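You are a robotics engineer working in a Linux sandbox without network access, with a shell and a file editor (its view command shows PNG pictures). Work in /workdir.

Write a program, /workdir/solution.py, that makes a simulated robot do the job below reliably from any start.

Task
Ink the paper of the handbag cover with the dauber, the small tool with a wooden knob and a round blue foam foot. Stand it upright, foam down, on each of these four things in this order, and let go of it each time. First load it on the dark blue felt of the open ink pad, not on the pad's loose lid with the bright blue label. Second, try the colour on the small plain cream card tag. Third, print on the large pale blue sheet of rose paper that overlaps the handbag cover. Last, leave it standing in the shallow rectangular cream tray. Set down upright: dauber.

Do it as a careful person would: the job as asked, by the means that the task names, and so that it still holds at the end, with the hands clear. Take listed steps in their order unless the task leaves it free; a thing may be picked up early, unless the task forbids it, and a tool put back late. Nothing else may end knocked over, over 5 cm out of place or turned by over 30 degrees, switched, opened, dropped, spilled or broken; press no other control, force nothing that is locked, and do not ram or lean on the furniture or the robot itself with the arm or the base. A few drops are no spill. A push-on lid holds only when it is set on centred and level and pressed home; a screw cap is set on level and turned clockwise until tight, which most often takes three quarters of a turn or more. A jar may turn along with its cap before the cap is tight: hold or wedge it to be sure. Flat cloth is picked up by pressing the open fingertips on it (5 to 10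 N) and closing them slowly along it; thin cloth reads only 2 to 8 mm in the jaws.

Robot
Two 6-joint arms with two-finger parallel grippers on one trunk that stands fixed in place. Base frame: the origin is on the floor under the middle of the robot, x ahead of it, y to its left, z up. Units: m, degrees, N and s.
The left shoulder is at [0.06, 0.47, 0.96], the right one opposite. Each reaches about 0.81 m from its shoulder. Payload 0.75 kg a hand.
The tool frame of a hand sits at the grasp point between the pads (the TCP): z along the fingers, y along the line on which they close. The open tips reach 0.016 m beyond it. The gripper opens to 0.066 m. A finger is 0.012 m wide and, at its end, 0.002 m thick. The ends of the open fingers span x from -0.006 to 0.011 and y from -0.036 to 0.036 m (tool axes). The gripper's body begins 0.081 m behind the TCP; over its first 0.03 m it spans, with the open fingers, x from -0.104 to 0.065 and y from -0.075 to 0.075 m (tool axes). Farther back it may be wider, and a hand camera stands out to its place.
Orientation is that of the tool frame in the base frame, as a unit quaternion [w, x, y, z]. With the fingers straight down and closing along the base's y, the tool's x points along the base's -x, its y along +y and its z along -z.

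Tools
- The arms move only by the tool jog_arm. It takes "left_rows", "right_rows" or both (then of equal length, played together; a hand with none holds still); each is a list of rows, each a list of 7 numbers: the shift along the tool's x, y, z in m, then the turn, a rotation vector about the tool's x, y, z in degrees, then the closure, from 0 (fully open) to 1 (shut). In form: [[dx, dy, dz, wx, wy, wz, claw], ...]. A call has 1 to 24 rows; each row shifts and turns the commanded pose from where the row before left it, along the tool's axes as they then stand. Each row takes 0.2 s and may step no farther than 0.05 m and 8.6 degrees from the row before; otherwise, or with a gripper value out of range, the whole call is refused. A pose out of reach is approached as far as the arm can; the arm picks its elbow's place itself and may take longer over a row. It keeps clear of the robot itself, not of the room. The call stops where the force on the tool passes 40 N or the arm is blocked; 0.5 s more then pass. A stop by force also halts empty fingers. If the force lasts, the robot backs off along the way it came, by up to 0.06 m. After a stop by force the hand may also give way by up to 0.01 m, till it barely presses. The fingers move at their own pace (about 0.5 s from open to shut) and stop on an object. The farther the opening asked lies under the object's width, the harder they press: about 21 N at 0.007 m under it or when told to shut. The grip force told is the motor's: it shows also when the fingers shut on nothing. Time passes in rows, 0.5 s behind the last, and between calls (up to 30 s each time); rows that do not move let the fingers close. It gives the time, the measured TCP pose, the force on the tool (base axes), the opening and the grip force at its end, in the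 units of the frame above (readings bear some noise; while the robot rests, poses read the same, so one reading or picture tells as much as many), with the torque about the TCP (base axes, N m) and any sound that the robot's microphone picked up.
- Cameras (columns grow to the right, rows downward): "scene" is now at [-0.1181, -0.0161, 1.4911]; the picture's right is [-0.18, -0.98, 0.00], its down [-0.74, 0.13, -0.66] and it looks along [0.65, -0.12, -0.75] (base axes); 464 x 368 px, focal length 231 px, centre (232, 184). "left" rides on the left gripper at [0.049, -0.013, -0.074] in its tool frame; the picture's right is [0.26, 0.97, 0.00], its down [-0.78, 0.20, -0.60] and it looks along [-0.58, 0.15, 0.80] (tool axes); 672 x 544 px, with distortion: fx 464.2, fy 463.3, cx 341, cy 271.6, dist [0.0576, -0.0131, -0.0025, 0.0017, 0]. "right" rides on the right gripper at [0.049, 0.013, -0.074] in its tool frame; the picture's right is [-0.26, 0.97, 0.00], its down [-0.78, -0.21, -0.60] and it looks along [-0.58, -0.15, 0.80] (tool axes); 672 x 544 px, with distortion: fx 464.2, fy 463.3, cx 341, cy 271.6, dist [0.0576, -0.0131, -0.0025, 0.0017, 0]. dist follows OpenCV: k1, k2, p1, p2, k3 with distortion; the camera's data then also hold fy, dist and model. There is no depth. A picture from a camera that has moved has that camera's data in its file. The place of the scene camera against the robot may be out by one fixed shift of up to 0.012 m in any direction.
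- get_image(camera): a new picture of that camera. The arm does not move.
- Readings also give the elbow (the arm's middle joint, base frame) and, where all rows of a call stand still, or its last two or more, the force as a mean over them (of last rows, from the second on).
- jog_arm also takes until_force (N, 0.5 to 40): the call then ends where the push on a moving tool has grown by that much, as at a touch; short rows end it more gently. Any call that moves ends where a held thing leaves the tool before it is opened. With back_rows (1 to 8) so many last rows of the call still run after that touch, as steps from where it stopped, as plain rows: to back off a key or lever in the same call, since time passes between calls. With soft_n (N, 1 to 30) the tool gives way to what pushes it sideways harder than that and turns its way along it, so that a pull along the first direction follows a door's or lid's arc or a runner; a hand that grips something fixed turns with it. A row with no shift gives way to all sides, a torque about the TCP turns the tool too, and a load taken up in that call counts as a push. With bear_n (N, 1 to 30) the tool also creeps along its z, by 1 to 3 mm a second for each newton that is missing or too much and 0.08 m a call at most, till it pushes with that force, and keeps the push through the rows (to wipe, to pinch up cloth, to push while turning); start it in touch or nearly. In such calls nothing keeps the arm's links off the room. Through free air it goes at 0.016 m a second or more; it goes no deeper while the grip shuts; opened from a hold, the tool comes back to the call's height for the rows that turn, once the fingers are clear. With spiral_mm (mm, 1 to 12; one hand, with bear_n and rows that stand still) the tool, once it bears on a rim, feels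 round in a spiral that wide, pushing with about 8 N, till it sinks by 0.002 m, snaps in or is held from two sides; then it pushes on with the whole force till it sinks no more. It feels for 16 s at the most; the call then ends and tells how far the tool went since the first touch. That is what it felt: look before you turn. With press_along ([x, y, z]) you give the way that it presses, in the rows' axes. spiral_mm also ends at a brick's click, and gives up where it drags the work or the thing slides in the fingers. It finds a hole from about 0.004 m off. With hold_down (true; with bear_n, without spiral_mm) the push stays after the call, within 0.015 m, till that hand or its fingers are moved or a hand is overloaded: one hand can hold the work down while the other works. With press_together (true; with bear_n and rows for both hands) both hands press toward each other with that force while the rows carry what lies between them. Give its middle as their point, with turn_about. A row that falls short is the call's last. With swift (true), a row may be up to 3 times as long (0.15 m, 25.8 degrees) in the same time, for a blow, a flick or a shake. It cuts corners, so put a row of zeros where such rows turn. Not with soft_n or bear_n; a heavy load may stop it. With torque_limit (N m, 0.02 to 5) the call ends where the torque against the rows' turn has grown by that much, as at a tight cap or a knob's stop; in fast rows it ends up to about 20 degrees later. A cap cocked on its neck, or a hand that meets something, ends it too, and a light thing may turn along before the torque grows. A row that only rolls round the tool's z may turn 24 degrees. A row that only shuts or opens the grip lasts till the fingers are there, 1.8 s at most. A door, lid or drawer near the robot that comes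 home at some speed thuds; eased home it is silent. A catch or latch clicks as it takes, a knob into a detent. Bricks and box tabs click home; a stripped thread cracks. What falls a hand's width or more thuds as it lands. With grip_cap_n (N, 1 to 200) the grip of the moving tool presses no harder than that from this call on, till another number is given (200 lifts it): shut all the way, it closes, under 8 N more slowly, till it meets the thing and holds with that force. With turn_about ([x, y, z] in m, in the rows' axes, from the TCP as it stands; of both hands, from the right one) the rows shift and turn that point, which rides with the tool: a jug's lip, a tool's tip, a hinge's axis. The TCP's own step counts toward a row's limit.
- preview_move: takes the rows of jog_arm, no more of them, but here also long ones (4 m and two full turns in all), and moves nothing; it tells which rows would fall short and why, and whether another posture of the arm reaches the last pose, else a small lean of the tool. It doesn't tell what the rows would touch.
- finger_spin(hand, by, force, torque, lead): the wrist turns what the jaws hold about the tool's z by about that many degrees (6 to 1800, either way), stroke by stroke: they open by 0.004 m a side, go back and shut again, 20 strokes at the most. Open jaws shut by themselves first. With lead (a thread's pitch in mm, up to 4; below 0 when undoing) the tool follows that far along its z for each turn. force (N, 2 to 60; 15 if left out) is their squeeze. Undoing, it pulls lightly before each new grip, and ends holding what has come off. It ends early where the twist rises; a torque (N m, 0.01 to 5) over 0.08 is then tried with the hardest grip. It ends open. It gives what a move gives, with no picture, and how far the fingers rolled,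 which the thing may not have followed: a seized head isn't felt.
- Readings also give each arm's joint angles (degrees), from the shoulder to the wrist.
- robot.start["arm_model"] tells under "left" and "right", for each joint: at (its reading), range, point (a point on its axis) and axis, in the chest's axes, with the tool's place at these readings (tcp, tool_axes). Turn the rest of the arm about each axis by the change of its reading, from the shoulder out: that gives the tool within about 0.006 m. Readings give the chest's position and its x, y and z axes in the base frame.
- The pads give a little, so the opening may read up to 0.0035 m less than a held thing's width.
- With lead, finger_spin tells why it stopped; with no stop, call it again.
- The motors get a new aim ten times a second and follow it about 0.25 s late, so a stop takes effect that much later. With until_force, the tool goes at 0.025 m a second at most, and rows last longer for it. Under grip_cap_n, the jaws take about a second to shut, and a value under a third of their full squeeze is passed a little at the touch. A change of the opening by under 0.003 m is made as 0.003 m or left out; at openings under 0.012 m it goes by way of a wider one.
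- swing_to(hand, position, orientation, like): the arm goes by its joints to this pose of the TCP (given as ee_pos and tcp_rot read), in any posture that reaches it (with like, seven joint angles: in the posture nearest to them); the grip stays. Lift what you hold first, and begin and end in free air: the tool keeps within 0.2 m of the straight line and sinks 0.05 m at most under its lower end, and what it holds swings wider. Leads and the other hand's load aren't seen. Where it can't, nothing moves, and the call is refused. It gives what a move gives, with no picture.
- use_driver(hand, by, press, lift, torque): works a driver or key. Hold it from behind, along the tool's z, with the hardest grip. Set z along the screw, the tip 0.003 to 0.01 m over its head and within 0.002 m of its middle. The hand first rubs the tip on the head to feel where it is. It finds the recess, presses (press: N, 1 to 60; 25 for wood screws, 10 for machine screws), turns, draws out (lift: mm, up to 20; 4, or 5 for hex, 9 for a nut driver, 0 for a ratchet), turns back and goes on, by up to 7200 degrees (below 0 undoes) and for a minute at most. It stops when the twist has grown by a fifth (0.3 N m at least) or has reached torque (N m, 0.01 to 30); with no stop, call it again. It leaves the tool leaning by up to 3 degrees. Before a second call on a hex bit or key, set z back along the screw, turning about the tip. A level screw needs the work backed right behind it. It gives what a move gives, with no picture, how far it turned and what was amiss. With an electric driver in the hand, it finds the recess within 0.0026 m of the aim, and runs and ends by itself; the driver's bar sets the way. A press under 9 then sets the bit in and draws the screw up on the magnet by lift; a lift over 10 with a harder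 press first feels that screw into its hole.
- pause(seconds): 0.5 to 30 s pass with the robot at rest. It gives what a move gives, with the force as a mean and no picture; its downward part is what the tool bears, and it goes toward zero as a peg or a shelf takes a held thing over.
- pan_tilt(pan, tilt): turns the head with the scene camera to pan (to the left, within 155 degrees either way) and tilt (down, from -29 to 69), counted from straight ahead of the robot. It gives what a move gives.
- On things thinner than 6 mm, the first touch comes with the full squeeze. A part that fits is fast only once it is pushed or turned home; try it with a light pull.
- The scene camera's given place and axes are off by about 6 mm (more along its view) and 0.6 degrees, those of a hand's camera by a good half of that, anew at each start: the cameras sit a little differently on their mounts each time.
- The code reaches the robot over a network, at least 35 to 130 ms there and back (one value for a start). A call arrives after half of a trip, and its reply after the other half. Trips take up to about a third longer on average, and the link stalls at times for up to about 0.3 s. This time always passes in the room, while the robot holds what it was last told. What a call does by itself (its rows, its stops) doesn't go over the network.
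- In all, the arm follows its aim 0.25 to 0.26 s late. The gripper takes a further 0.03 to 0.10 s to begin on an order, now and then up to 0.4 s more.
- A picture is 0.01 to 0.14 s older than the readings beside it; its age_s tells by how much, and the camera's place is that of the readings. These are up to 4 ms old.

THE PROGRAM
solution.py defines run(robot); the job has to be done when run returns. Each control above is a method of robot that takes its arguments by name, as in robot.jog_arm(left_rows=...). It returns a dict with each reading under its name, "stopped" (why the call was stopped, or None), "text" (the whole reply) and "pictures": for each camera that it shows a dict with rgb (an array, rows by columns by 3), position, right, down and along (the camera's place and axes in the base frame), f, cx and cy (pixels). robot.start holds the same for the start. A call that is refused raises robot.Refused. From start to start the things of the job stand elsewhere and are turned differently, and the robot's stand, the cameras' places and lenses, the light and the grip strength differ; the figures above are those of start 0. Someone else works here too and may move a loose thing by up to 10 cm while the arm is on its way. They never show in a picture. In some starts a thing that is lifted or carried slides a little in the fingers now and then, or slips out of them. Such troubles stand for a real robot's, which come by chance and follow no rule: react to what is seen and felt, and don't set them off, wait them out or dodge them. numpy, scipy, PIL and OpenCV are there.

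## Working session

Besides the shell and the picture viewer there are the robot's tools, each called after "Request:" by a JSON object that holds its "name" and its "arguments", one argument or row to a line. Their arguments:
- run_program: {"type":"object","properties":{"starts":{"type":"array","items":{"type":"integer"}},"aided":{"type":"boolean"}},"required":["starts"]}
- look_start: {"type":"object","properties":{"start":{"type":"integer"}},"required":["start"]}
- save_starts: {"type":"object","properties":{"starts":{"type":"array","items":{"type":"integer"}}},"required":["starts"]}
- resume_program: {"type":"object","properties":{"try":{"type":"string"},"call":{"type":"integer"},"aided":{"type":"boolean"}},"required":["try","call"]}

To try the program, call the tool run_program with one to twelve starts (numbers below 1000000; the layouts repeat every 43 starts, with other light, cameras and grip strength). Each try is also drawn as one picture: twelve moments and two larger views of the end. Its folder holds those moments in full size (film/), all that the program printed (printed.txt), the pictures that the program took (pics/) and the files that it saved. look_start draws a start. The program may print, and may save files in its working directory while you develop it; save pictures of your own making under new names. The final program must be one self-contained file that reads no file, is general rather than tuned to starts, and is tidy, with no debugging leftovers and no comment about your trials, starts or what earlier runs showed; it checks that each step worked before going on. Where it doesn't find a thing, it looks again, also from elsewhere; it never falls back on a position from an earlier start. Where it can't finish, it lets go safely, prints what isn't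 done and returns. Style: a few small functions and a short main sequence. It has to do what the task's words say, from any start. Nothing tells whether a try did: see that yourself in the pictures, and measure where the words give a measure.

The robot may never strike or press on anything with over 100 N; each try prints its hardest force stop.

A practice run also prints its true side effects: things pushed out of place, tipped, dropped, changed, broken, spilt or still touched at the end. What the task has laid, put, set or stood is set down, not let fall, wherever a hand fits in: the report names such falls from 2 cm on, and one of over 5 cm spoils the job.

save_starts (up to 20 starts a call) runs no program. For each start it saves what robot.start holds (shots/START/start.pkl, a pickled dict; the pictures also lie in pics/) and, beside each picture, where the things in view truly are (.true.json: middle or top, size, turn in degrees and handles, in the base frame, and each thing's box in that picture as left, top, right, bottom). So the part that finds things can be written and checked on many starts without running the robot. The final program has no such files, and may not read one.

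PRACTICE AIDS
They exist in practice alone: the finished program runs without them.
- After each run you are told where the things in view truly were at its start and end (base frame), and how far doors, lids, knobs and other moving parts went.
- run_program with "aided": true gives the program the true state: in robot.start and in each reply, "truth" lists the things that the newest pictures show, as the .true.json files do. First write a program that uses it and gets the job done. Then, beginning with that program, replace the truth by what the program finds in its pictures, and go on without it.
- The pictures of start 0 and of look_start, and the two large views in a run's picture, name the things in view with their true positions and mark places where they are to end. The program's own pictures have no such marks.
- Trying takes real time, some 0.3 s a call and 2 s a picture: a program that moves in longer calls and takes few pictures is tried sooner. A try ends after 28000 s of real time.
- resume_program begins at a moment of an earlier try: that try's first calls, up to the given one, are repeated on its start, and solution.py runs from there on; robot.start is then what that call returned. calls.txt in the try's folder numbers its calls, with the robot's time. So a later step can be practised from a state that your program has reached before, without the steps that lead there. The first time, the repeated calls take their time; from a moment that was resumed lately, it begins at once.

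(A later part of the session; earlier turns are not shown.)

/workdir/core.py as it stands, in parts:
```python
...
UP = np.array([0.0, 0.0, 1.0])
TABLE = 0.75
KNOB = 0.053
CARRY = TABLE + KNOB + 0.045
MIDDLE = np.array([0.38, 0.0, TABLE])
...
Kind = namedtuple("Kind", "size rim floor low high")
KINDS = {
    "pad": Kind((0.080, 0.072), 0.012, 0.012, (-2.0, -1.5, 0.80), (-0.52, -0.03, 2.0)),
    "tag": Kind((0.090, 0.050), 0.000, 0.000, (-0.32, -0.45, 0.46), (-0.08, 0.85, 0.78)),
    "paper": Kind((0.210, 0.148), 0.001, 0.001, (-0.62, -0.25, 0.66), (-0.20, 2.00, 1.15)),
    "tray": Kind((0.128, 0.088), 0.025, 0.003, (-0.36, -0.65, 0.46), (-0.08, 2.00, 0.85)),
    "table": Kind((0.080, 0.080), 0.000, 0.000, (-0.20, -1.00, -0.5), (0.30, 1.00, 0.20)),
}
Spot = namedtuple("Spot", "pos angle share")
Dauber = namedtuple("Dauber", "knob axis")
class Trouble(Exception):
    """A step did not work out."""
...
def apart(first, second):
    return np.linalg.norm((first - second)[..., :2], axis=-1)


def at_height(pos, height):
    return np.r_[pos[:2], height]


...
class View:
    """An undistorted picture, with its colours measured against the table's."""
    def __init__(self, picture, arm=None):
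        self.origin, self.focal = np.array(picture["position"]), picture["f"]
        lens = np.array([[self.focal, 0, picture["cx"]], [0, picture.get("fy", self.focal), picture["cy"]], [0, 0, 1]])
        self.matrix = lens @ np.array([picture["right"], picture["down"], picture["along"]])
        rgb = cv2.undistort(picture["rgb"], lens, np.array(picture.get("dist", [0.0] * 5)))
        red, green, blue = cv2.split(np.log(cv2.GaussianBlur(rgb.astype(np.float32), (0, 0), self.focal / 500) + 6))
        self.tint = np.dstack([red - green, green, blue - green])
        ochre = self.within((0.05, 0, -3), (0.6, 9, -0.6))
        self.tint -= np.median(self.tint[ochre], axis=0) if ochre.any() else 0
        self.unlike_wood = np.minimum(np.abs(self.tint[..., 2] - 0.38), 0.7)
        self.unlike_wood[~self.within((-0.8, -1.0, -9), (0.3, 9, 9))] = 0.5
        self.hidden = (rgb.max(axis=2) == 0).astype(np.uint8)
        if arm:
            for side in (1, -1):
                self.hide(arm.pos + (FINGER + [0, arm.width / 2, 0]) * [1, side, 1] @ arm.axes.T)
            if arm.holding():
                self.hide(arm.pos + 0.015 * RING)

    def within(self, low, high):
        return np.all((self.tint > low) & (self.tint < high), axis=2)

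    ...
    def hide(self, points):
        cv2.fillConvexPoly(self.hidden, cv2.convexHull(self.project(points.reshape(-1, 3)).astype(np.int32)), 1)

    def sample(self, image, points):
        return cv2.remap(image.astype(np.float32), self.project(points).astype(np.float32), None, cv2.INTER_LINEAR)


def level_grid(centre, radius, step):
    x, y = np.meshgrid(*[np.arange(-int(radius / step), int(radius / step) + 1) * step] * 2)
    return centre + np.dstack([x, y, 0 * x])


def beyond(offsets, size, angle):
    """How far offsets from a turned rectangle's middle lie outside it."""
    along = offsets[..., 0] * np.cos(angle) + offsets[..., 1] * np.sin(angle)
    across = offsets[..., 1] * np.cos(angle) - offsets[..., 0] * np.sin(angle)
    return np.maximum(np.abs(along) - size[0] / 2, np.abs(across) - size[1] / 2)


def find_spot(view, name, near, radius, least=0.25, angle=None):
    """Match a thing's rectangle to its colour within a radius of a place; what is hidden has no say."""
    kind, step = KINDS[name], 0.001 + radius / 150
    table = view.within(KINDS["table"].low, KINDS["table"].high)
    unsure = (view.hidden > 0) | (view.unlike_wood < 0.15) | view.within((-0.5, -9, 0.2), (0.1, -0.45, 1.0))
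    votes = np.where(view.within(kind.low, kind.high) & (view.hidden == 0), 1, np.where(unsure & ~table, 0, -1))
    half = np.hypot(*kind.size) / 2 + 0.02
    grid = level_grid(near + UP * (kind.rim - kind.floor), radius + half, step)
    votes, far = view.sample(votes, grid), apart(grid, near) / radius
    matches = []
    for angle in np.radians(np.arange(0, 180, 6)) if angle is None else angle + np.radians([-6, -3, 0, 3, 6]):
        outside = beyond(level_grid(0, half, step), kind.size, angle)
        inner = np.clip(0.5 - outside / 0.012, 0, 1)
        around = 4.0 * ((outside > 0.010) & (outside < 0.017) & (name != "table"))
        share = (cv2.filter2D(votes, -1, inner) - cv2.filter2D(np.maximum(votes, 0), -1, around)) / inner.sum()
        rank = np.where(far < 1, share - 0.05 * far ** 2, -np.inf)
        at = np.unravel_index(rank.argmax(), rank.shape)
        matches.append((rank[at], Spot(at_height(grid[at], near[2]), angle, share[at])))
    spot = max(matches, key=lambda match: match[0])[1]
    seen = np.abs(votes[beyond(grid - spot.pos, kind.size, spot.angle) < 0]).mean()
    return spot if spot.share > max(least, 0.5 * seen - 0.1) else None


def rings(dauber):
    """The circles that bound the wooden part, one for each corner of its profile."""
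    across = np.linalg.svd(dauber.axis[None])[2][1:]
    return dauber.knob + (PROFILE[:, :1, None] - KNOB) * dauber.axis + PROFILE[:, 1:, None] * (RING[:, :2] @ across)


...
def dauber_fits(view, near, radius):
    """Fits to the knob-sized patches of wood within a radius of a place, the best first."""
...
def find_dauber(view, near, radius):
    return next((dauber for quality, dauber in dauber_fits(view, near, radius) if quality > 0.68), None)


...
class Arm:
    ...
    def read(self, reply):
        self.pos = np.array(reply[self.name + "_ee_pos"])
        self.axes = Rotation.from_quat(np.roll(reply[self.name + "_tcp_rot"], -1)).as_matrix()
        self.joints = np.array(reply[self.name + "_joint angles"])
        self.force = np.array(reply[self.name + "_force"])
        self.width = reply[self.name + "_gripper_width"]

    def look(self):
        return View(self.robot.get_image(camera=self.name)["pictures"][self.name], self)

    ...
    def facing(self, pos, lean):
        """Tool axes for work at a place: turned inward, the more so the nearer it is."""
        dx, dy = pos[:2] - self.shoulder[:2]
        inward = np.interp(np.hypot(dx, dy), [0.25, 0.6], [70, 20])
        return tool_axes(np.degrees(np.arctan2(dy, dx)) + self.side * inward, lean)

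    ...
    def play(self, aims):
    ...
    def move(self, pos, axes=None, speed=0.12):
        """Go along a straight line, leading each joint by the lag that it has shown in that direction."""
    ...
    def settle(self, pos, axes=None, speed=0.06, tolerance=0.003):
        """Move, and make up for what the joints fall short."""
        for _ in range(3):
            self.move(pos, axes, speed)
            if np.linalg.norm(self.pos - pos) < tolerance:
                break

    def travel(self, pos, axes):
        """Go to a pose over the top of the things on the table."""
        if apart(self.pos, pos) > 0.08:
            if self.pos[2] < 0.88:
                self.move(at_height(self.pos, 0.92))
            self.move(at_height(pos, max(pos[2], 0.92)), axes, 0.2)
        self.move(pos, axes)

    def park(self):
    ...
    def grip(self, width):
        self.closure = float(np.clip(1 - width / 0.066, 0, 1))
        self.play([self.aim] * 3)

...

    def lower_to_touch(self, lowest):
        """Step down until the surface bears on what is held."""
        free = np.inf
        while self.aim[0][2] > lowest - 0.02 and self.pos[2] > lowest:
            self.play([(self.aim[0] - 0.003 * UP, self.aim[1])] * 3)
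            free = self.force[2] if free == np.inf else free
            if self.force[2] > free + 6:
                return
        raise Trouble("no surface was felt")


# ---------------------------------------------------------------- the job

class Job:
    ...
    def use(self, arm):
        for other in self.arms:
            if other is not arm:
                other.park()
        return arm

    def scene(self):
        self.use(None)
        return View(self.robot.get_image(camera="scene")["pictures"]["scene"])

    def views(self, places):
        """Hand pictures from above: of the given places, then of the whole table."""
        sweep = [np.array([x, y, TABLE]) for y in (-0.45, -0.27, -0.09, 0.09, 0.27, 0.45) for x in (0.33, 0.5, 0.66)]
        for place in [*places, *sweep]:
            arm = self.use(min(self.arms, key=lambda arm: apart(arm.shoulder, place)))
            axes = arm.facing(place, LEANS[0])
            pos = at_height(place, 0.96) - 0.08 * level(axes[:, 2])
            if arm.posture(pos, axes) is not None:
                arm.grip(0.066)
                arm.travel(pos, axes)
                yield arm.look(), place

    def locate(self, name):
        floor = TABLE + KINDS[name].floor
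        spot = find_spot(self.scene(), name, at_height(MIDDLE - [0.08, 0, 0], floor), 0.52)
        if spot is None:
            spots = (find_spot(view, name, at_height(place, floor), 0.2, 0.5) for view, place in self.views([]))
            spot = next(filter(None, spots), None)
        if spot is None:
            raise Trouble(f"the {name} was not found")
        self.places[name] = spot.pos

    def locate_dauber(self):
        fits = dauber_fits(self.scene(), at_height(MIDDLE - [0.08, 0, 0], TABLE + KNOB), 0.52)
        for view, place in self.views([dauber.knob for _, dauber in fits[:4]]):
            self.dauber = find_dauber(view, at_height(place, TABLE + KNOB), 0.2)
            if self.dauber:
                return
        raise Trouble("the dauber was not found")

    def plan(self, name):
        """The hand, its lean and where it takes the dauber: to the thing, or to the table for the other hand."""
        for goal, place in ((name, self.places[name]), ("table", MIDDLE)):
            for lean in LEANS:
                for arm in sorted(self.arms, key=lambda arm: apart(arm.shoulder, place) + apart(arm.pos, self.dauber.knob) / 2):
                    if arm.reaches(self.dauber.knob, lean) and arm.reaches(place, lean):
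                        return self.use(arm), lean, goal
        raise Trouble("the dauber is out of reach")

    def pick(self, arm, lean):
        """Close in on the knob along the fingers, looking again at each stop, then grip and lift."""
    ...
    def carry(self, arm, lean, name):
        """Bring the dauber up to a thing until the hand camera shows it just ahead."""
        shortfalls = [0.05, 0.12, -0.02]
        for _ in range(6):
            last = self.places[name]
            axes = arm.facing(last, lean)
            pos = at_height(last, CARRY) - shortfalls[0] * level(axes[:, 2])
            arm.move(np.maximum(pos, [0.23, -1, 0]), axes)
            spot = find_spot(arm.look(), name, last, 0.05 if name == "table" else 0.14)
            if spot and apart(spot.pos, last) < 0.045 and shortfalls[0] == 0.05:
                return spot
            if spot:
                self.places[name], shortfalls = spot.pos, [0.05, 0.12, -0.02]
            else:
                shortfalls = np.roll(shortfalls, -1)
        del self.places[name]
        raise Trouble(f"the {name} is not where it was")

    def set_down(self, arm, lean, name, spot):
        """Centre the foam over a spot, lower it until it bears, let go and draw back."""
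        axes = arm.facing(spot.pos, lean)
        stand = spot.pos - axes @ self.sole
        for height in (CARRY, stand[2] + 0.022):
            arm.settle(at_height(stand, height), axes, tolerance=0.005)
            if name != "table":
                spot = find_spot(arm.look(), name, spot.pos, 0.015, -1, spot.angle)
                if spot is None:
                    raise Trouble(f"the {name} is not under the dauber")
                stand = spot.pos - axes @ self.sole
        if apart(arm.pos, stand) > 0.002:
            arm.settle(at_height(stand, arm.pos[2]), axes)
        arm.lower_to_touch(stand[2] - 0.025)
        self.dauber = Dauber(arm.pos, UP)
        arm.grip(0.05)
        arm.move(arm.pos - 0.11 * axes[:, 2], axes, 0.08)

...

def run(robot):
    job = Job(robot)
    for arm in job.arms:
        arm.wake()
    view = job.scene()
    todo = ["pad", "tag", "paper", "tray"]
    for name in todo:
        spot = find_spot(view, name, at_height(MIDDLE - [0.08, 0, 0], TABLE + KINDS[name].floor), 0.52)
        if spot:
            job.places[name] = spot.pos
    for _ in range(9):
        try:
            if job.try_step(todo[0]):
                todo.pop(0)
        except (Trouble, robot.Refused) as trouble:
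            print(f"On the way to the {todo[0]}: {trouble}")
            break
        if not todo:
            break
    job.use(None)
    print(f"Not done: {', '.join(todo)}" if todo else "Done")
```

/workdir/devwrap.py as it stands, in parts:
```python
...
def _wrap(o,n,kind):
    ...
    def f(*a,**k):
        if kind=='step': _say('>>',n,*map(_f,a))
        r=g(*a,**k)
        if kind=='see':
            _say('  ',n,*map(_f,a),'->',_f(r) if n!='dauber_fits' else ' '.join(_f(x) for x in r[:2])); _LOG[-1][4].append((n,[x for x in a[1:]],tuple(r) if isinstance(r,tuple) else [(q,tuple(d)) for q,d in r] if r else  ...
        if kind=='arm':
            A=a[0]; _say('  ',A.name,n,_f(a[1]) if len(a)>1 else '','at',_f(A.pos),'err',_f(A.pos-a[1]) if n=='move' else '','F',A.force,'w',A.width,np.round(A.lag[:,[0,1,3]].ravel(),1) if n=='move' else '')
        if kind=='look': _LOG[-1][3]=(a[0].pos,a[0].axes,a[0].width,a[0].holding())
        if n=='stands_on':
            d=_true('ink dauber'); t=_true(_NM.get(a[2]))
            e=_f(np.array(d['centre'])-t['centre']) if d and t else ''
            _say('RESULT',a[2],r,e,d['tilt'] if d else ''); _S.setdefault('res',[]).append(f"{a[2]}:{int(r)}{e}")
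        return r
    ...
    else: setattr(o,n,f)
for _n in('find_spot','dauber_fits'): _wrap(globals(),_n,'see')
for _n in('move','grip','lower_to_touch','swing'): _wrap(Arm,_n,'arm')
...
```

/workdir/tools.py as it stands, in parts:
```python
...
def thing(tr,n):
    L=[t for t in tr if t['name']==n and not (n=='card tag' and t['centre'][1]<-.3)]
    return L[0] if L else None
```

View /workdir/runs/009_start6/film.png

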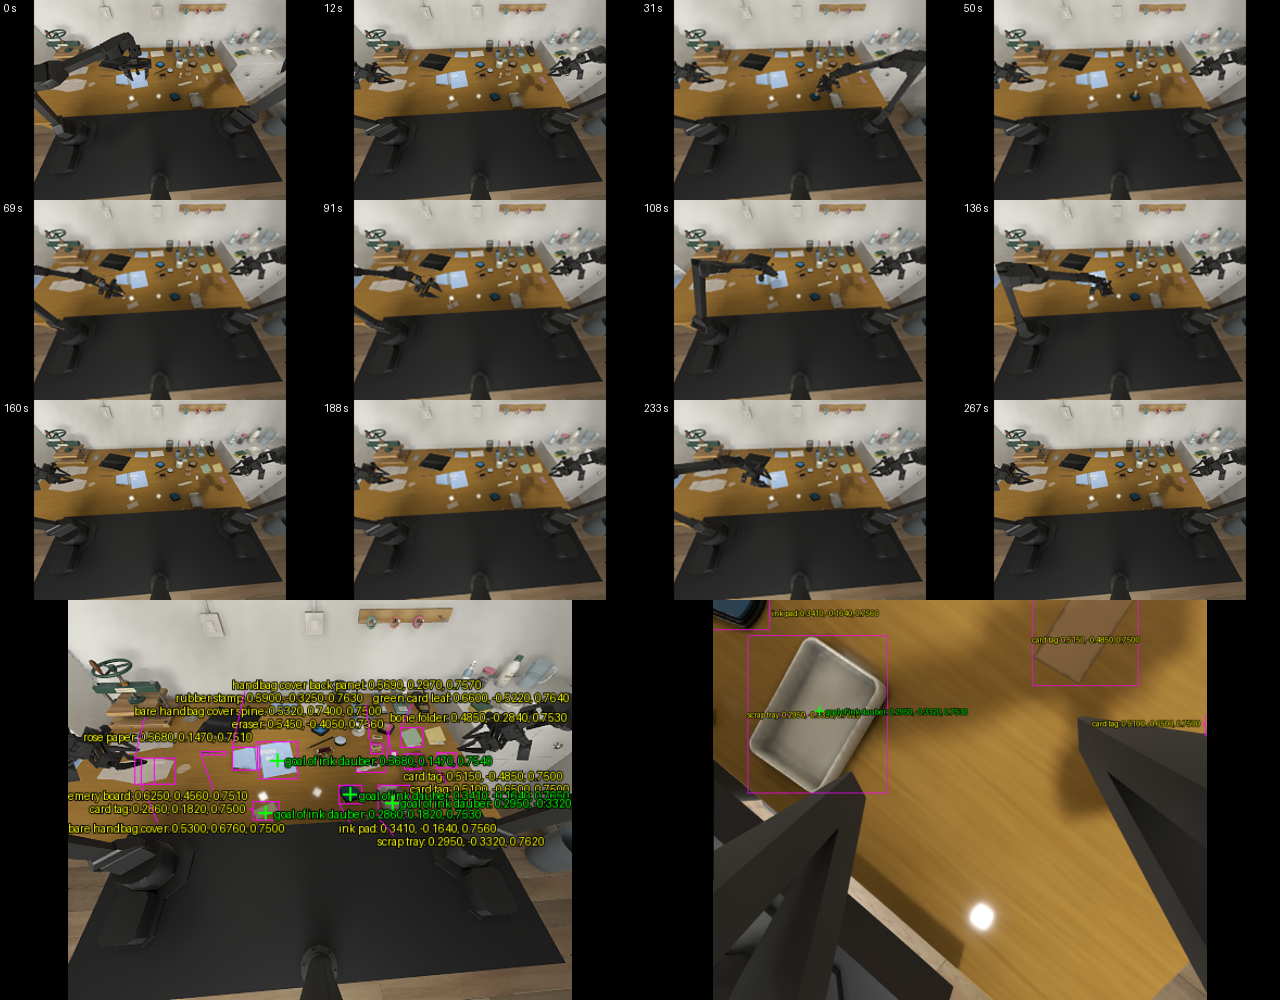

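```bash
cd /workdir; head -125 runs/009_start6/out.txt | cut -c1-170 | sed 's/ \[[- 0-9.]*\]$//' | head -90; grep -h "down" runs/008_start[0-5]/out.txt | awk '{print}' | head -0; python - <<'E'
import re,glob,numpy as np
for f in sorted(glob.glob('runs/00[78]*/out.txt')):
    legs=[];cur=[]
    for l in open(f):
        if l.startswith('  down'):
            a=re.findall(r'\[([^\]]*)\]',l); cur.append((float(a[0].split()[2]),float(a[2].split()[2])))
        elif cur: legs.append(cur);cur=[]
    print(f[9:16],' | '.join(' '.join('%.0f'%x[1] for x in c) for c in legs))
E
```

```text
   2.6    left swing (360 520 1000) at (361 520 992) err  F [12.3  8.   1.6] w 0.066 
   4.4    left move (440 420 950) at (433 423 946) err (-7 3 -4) F [-12.7  -0.2   1.4] w 0.066
   6.1    left move (360 520 1000) at (363 520 992) err (3 0 -8) F [ 1.5 -0.7 -9.5] w 0.066
   8.6    right swing (360 -520 1000) at (360 -522 993) err  F [11.9 -7.9  1.7] w 0.066 
  10.4    right move (440 -420 950) at (435 -420 946) err (-5 0 -4) F [-13.2   0.4   0.5] w 0.066
  12.2    right move (360 -520 1000) at (363 -520 991) err (3 0 -9) F [ 1.9  0.4 -9.3] w 0.066
  12.2 >> scene 
  12.2 PIC 0 scene true dauber ('(561 -244 783)', 0)
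  12.2    find_spot  pad (300 0 762) 0.520 -> [(358 -170 762) 0.419 0.575]
  12.2    find_spot  tag (300 0 750) 0.520 -> [(304 188 750) 1.990 0.739]
  12.2    find_spot  paper (300 0 751) 0.520 -> [(595 152 751) 0.209 0.843]
  12.2    find_spot  tray (300 0 753) 0.520 -> [(304 -331 753) 0.000 0.957]
  12.2 >> try_step  pad
  12.2 >> locate_dauber 
  12.2 >> scene 
  12.2 PIC 1 scene true dauber ('(561 -244 783)', 0)
  12.2    dauber_fits  (300 0 803) 0.520 -> [0.822 [(569 -245 807) (25 48 999)]] [0.777 [(575 -248 808) (83 -9 997)]]
  15.7    right grip 0.066 at (363 -521 992) err  F [ 3.8 -0.4 -8.4] w 0.066 
  17.6    right move (517 -306 960) at (517 -306 957) err (0 -0 -3) F [-14.1  -2.9  -0.2] w 0.066
  18.4    right move (517 -306 960) at (518 -303 957) err (1 3 -3) F [17.2  2.1 -0.4] w 0.066
  18.4 PIC 2 right true dauber ('(561 -244 783)', 0)
  18.4    dauber_fits  (569 -245 803) 0.200 -> [0.973 [(558 -248 808) (-2 31 1000)]] [0.275 [(585 -317 794) (-129 12 992)]]
  18.4 >> plan  pad
  18.4 >> pick  right 35
  20.2    right grip 0.050 at (518 -303 957) err  F [15.6  1.4 -1. ] w 0.0499 
  21.3    right move (519 -297 898) at (517 -296 899) err (-2 2 1) F [ 2.6 -0.4  6.9] w 0.0499
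  21.3 PIC 3 right true dauber ('(561 -244 783)', 0)
  21.3    dauber_fits  (558 -248 808) 0.150 -> [0.959 [(557 -247 807) (-5 21 1000)]] [0.146 [(587 -324 803) (-58 -168 984)]]
  22.9    right move (542 -268 844) at (538 -268 843) err (-3 0 -1) F [-14.6  -3.7   4.9] w 0.0499
  22.9 PIC 4 right true dauber ('(561 -244 783)', 0)
  22.9    dauber_fits  (557 -247 807) 0.150 -> [0.988 [(559 -246 805) (-10 13 1000)]] [0.059 [(530 -216 800) (-20 -33 999)]]
  24.7    right move (559 -246 805) at (557 -246 803) err (-1 0 -2) F [-13.9  -5.4   5.3] w 0.0499
  26.1    right grip 0 at (559 -245 804) err  F [-12.7  -3.7   3.6] w 0.0216 
  27.4    right move (559 -245 848) at (559 -246 846) err (0 -1 -2) F [ -1.2  -0.7 -10. ] w 0.0216
  27.4 >> carry  right 35 pad
  29.8    right move (358 -220 848) at (360 -221 852) err (2 -1 4) F [12.7  5.6 -8.3] w 0.0216
  29.8 PIC 5 right true dauber ('(359 -219 832)', 0)
  29.8    find_spot  pad (358 -170 762) 0.140 -> [(345 -176 762) 1.780 0.475]
  29.8 >> set_down  right 35 pad [(345 -176 762) 1.780 0.475]
  31.5    right move (344 -176 848) at (342 -176 849) err (-1 -0 1) F [-10.6  -8.4   2.8] w 0.0216
  31.5 PIC 6 right true dauber ('(342 -175 829)', 1)
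  31.5    find_spot  pad (345 -176 762) 0.015 -1 1.780 -> [(348 -171 762) 1.885 0.025]
  32.6    right move (347 -172 835) at (346 -171 836) err (-1 1 0) F [-9.7 -7.6  4.6] w 0.0216
  32.6 PIC 7 right true dauber ('(346 -170 815)', 1)
  32.6    find_spot  pad (348 -171 762) 0.015 -1 1.885 -> [(349 -171 762) 1.990 0.043]
  43.3    right lower_to_touch 0.788 at (349 -166 815) err  F [-3.4 -3.  12.9] w 0.0216 
  45.0    right grip 0.050 at (349 -167 815) err  F [ 1.1 -0.5 -0.1] w 0.0497 
  47.0    right move (352 -230 905) at (354 -228 906) err (2 2 1) F [ -1.2   1.8 -10.6] w 0.0497
  47.0 >> stands_on  right pad
  47.0 PIC 8 right true dauber ('(349 -165 795)', 0)
  47.0    dauber_fits  (349 -166 815) 0.040 -> [0.895 [(347 -170 818) (-12 -22 1000)]] [0.100 [(355 -160 838) (124 261 957)]]
  47.0    find_spot  pad (348 -169 765) 0.050 -> [(345 -171 765) 1.990 0.300]
  47.0 RESULT pad True (8 -1 39) 0
  47.0 >> try_step  tag
  47.0 >> plan  tag
  49.5    right move (360 -520 1000) at (358 -521 1000) err (-2 -1 -0) F [-8.8  7.2 -5. ] w 0.0497
  50.3    right move (360 -520 1000) at (360 -521 1000) err (-0 -1 -0) F [-9.7  5.1 -3. ] w 0.0497
  50.3 >> pick  left 42
  51.6    left grip 0.050 at (363 522 998) err  F [6.4 3.  0.3] w 0.0499 
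  55.4    left move (342 -96 920) at (335 -96 912) err (-7 0 -8) F [-11.2  18.9  -0.9] w 0.0499
  56.2    left move (342 -96 900) at (343 -94 896) err (1 2 -3) F [ 3.2 -3.5  6.6] w 0.0499
  56.2 PIC 9 left true dauber ('(349 -165 795)', 0)
  56.2    dauber_fits  (347 -170 818) 0.150 -> [0.922 [(345 -162 807) (6 23 1000)]] [0.032 [(218 -191 816) (20 -20 1000)]]
  57.5    left move (343 -132 840) at (346 -133 844) err (2 -1 4) F [-11.4  20.    4. ] w 0.0499
  57.5 PIC 10 left true dauber ('(349 -165 795)', 0)
  57.5    dauber_fits  (345 -162 807) 0.150 -> [0.934 [(346 -166 807) (4 -3 1000)]]
  59.3    left move (346 -166 807) at (346 -164 805) err (1 2 -2) F [-14.6  26.2   4.2] w 0.0499
  60.1    left move (346 -166 807) at (347 -168 810) err (1 -3 3) F [-15.   27.1   4.8] w 0.0499
  60.8    left move (346 -166 807) at (345 -166 805) err (-0 0 -1) F [  9.8 -16.   -4.2] w 0.0499
  62.2    left grip 0 at (344 -164 804) err  F [  8.5 -13.9  -0.8] w 0.0191 
  63.6    left move (344 -164 848) at (344 -163 835) err (0 1 -13) F [ 4.1 -8.7 -8. ] w 0.0191
  64.5    left move (344 -164 848) at (343 -163 845) err (-1 1 -3) F [ 10.8 -16.2  -8.6] w 0.0191
  64.5 >> carry  left 42 tag
  68.5    left move (314 237 848) at (318 235 856) err (3 -1 8) F [10.3 -7.  -9.2] w 0.0191
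  68.5 PIC 11 left true dauber ('(321 238 845)', 3)
  68.5    find_spot  tag (304 188 750) 0.140 -> [(281 188 750) 1.885 0.428]
  68.5 >> set_down  left 42 tag [(281 188 750) 1.885 0.428]
  70.6    left move (281 188 848) at (285 186 851) err (3 -2 3) F [-9.2  7.7  4.3] w 0.0191
  71.3    left move (281 188 848) at (285 185 850) err (4 -2 2) F [ 2.3 -0.9  4.4] w 0.0191
  71.3 PIC 12 left true dauber ('(289 187 838)', 2)
  71.3    find_spot  tag (281 188 750) 0.015 -1 1.885 -> [(281 184 750) 1.990 0.082]
  72.8    left move (281 184 824) at (280 186 823) err (-2 2 -1) F [ 4.9 -0.7  6.1] w 0.0191
  72.8 PIC 13 left true dauber ('(283 187 811)', 2)
  72.8    find_spot  tag (281 184 750) 0.015 -1 1.990 -> [(282 184 750) 2.094 0.065]
  73.7    left move (282 184 823) at (281 184 823) err (-1 -0 0) F [-9.6  5.3  5.3] w 0.0191
  86.5    left lower_to_touch 0.777 at (285 182 796) err  F [-9.3  8.7 18.1] w 0.0191 
  88.7    left grip 0.050 at (285 182 796) err  F [-2.7  1.9  0.9] w 0.0501 
  90.6    left move (305 252 878) at (308 255 878) err (2 2 0) F [ -1.9  -0.5 -11.4] w 0.0501
  90.6 >> stands_on  left tag
  90.6 PIC 14 left true dauber ('(288 185 783)', 0)
start10 6 6 6 6 5 6 9 10 14 | 6 4 6 5 5 6 6 5 6 8 10 12 | 5 5 4 8 8 10 13 | 5 4 5 6 5 5 6 7 11 13 | 7 7 7 7 5 6 12 19
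start9/ 5 6 6 4 5 4 6 8 10 13 | 7 7 6 8 6 6 10 15 | 6 6 6 6 6 6 5 6 8 10 11 13 | 6 4 6 6 6 8 11 13 | 6 6 6 7 6 6 6 6 12 19
start0/ 5 5 5 5 6 6 6 8 8 11 12 | 6 6 6 6 6 9 14 | 6 6 5 5 5 7 10 10 13 | 5 6 6 6 6 6 10 12 | 6 6 6 5 6 6 9 14
start1/ 7 4 5 5 6 6 8 9 12 14 | 5 6 6 6 6 6 6 6 11 11 15 | 5 4 5 5 6 6 8 9 9 11 | 6 5 6 5 6 6 6 8 12 | 7 7 8 8 7 8 14
start12 5 6 4 6 5 7 9 11 13 | 7 6 5 6 6 8 12 17 | 6 5 5 6 5 6 8 10 13 | 6 5 5 5 6 8 10 12 13 | 6 6 6 6 7 18
start2/ 5 5 4 5 5 7 9 11 | 6 6 6 6 7 6 10 16 | 5 5 5 5 5 4 7 10 12 | 5 5 6 4 6 5 7 9 12 | 6 6 6 5 7 6 5 5 7 12
start3/ 6 7 5 5 6 6 6 6 10 12 14 | 5 5 6 5 8 10 13 | 6 5 4 6 5 5 4 5 8 10 12 | 5 5 6 5 5 7 12 | 7 6 6 7 7 12 16
start4/ 6 5 6 6 6 6 8 9 14 | 5 6 5 3 5 4 7 8 9 12 | 5 4 5 5 6 4 4 7 8 10 10 11 | 5 4 5 5 4 6 6 9 11 | 5 6 7 5 6 6 9 13
start5/ 6 6 5 5 6 5 6 9 11 12 | 6 5 6 6 6 9 10 11 15 | 4 4 5 5 8 9 11 | 5 5 5 6 5 7 8 10 14 | 6 9 7 7 7 8 8 7 7 11 14
start7/ 6 6 6 6 10 11 13 | 5 5 5 5 5 8 11 | 5 5 4 5 7 9 10 12 | 6 4 5 5 5 5 7 9 10 13 | 6 6 13
```

```bash
cd /workdir; python - <<'E'
s=open('core.py').read()
def rep(a,b,n=1):
    global s
    assert s.count(a)>=1,a
    s=s.replace(a,b)
rep('''    "table": Kind((0.080, 0.080), 0.000, 0.000, (-0.20, -1.00, -0.5), (0.30, 1.00, 0.20)),
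''','')
rep('''        self.unlike_wood = np.minimum''','''        self.table = self.within((-0.2, -1.0, -0.5), (0.3, 1.0, 0.2))
        self.unlike_wood = np.minimum''')
rep('''    table = view.within(KINDS["table"].low, KINDS["table"].high)
''','')
rep('unsure & ~table','unsure & ~view.table')
rep(' & (name != "table"))',')')
rep('''def rings(dauber):''','''def find_room(view):
    """A bare place on the table that both hands reach, well away from everything."""
    step = 0.004
    grid = level_grid(MIDDLE, 0.2, step)
    room = step * cv2.distanceTransform((view.sample(view.table, grid) > 0.5).astype(np.uint8), cv2.DIST_L2, 5)
    rank = np.where(apart(grid, MIDDLE) < 0.12, np.minimum(room, 0.06) - 0.1 * apart(grid, MIDDLE), -1)
    at = np.unravel_index(rank.argmax(), rank.shape)
    if room[at] < 0.03:
        raise Trouble("there is no room on the table")
    return grid[at]


def rings(dauber):''')
a=s.index('    def lower_to_touch'); b=s.index('# ---------------------------------------------------------------- the job')
s=s[:a]+'''    def lower_to_touch(self, expected):
        """Step down until the surface holds the hand back and bears on it, near the expected height."""
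        self.move(self.pos - 0.01 * UP, speed=0.03)
        free, slack = self.force[2], self.pos[2] - self.aim[0][2]
        while self.aim[0][2] + slack > expected - 0.035:
            self.play([(self.aim[0] - 0.003 * UP, self.aim[1])] * 2)
            if self.force[2] > free + 5 and self.pos[2] - self.aim[0][2] > slack + 0.003:
                return
        raise Trouble("no surface was felt")


'''+s[b:]
a=s.index('    def scene(self):'); b=s.index('    def views(')
s=s[:a]+'''    def scene(self):
        return View(self.robot.get_image(camera="scene")["pictures"]["scene"])

'''+s[b:]
rep('''        floor = TABLE + KINDS[name].floor
''','''        self.use(None)
        floor = TABLE + KINDS[name].floor
''')
rep('''        fits = dauber_fits(self.scene()''','''        self.use(None)
        fits = dauber_fits(self.scene()''')
rep('0.05 if name == "table" else 0.14','0.14')
a=s.index('    def set_down('); b=s.index('def run(robot)')
s=s[:a]+'''    def line_up(self, arm, lean, name, spot):
        """Centre the foam just over a thing, by what shows of it round the fingers."""
        axes = arm.facing(spot.pos, lean)
        for height in (CARRY, spot.pos[2] + KNOB + 0.025):
            arm.settle(at_height(spot.pos - axes @ self.sole, height), axes, tolerance=0.005)
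            spot = find_spot(arm.look(), name, spot.pos, 0.015, -1, spot.angle)
            if spot is None:
                raise Trouble(f"the {name} is not under the dauber")
        return spot.pos

    def set_down(self, arm, lean, place):
        """Lower the foam onto a place until it bears, let go and draw back."""
        axes = arm.facing(place, lean)
        stand = place - axes @ self.sole
        arm.settle(stand + 0.025 * UP, axes, tolerance=0.0025)
        arm.lower_to_touch(stand[2])
        self.dauber = Dauber(arm.pos, UP)
        arm.grip(0.05)
        arm.move(arm.pos - 0.11 * axes[:, 2], axes, 0.08)

    def rest(self, arm, lean):
        """Stand the dauber on bare table, where either hand can take it."""
        place = find_room(self.scene())
        arm.move(at_height(place, CARRY), arm.facing(place, lean))
        self.set_down(arm, lean, place)

    def stands_on(self, arm, name):
        view = arm.look()
        self.dauber = find_dauber(view, self.dauber.knob, 0.04)
        if self.dauber is None:
            return False
        sole = self.dauber.knob - KNOB * self.dauber.axis
        view.hide(rings(self.dauber))
        spot = find_spot(view, name, sole, 0.05, 0.15)
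        if spot is None:
            return False
        self.places[name] = at_height(spot.pos, TABLE + KINDS[name].floor)
        return beyond(sole - spot.pos, KINDS[name].size, spot.angle) < -0.014 and apart(sole, spot.pos) < 0.03

    def try_step(self, name):
        """Move the dauber once; tells whether it now stands on the thing."""
        if name not in self.places:
            self.locate(name)
        if self.dauber is None:
            self.locate_dauber()
        arm, lean, direct = self.plan(name)
        self.pick(arm, lean)
        if not direct:
            self.rest(arm, lean)
            return False
        spot = self.carry(arm, lean, name)
        self.set_down(arm, lean, self.line_up(arm, lean, name, spot))
        return self.stands_on(arm, name)


'''+s[b:]
rep('for goal, place in ((name, self.places[name]), ("table", MIDDLE)):','for direct, place in ((True, self.places[name]), (False, MIDDLE)):')
rep('return self.use(arm), lean, goal','return self.use(arm), lean, direct')
rep('''            self.move(at_height(pos, max(pos[2], 0.92)), axes, 0.2)
        self.move(pos, axes)
''','''            if pos[2] < 0.92:
                self.move(at_height(pos, 0.92), axes, 0.2)
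        self.move(pos, axes, 0.2 if pos[2] > 0.92 else 0.12)
''')
open('core.py','w').write(s)
s=open('devwrap.py').read()
rep("for _n in('find_spot','dauber_fits')","for _n in('find_spot','dauber_fits','find_room')")
rep("tuple(r) if isinstance(r,tuple) else [(q,tuple(d)) for q,d in r] if r else None","tuple(r) if isinstance(r,tuple) else [(q,tuple(d)) for q,d in r] if isinstance(r,list) else r")
open('devwrap.py','w').write(s)
E
cat core.py devwrap.py > solution.py; python -c "import solution"
```

```text
(no output)
```

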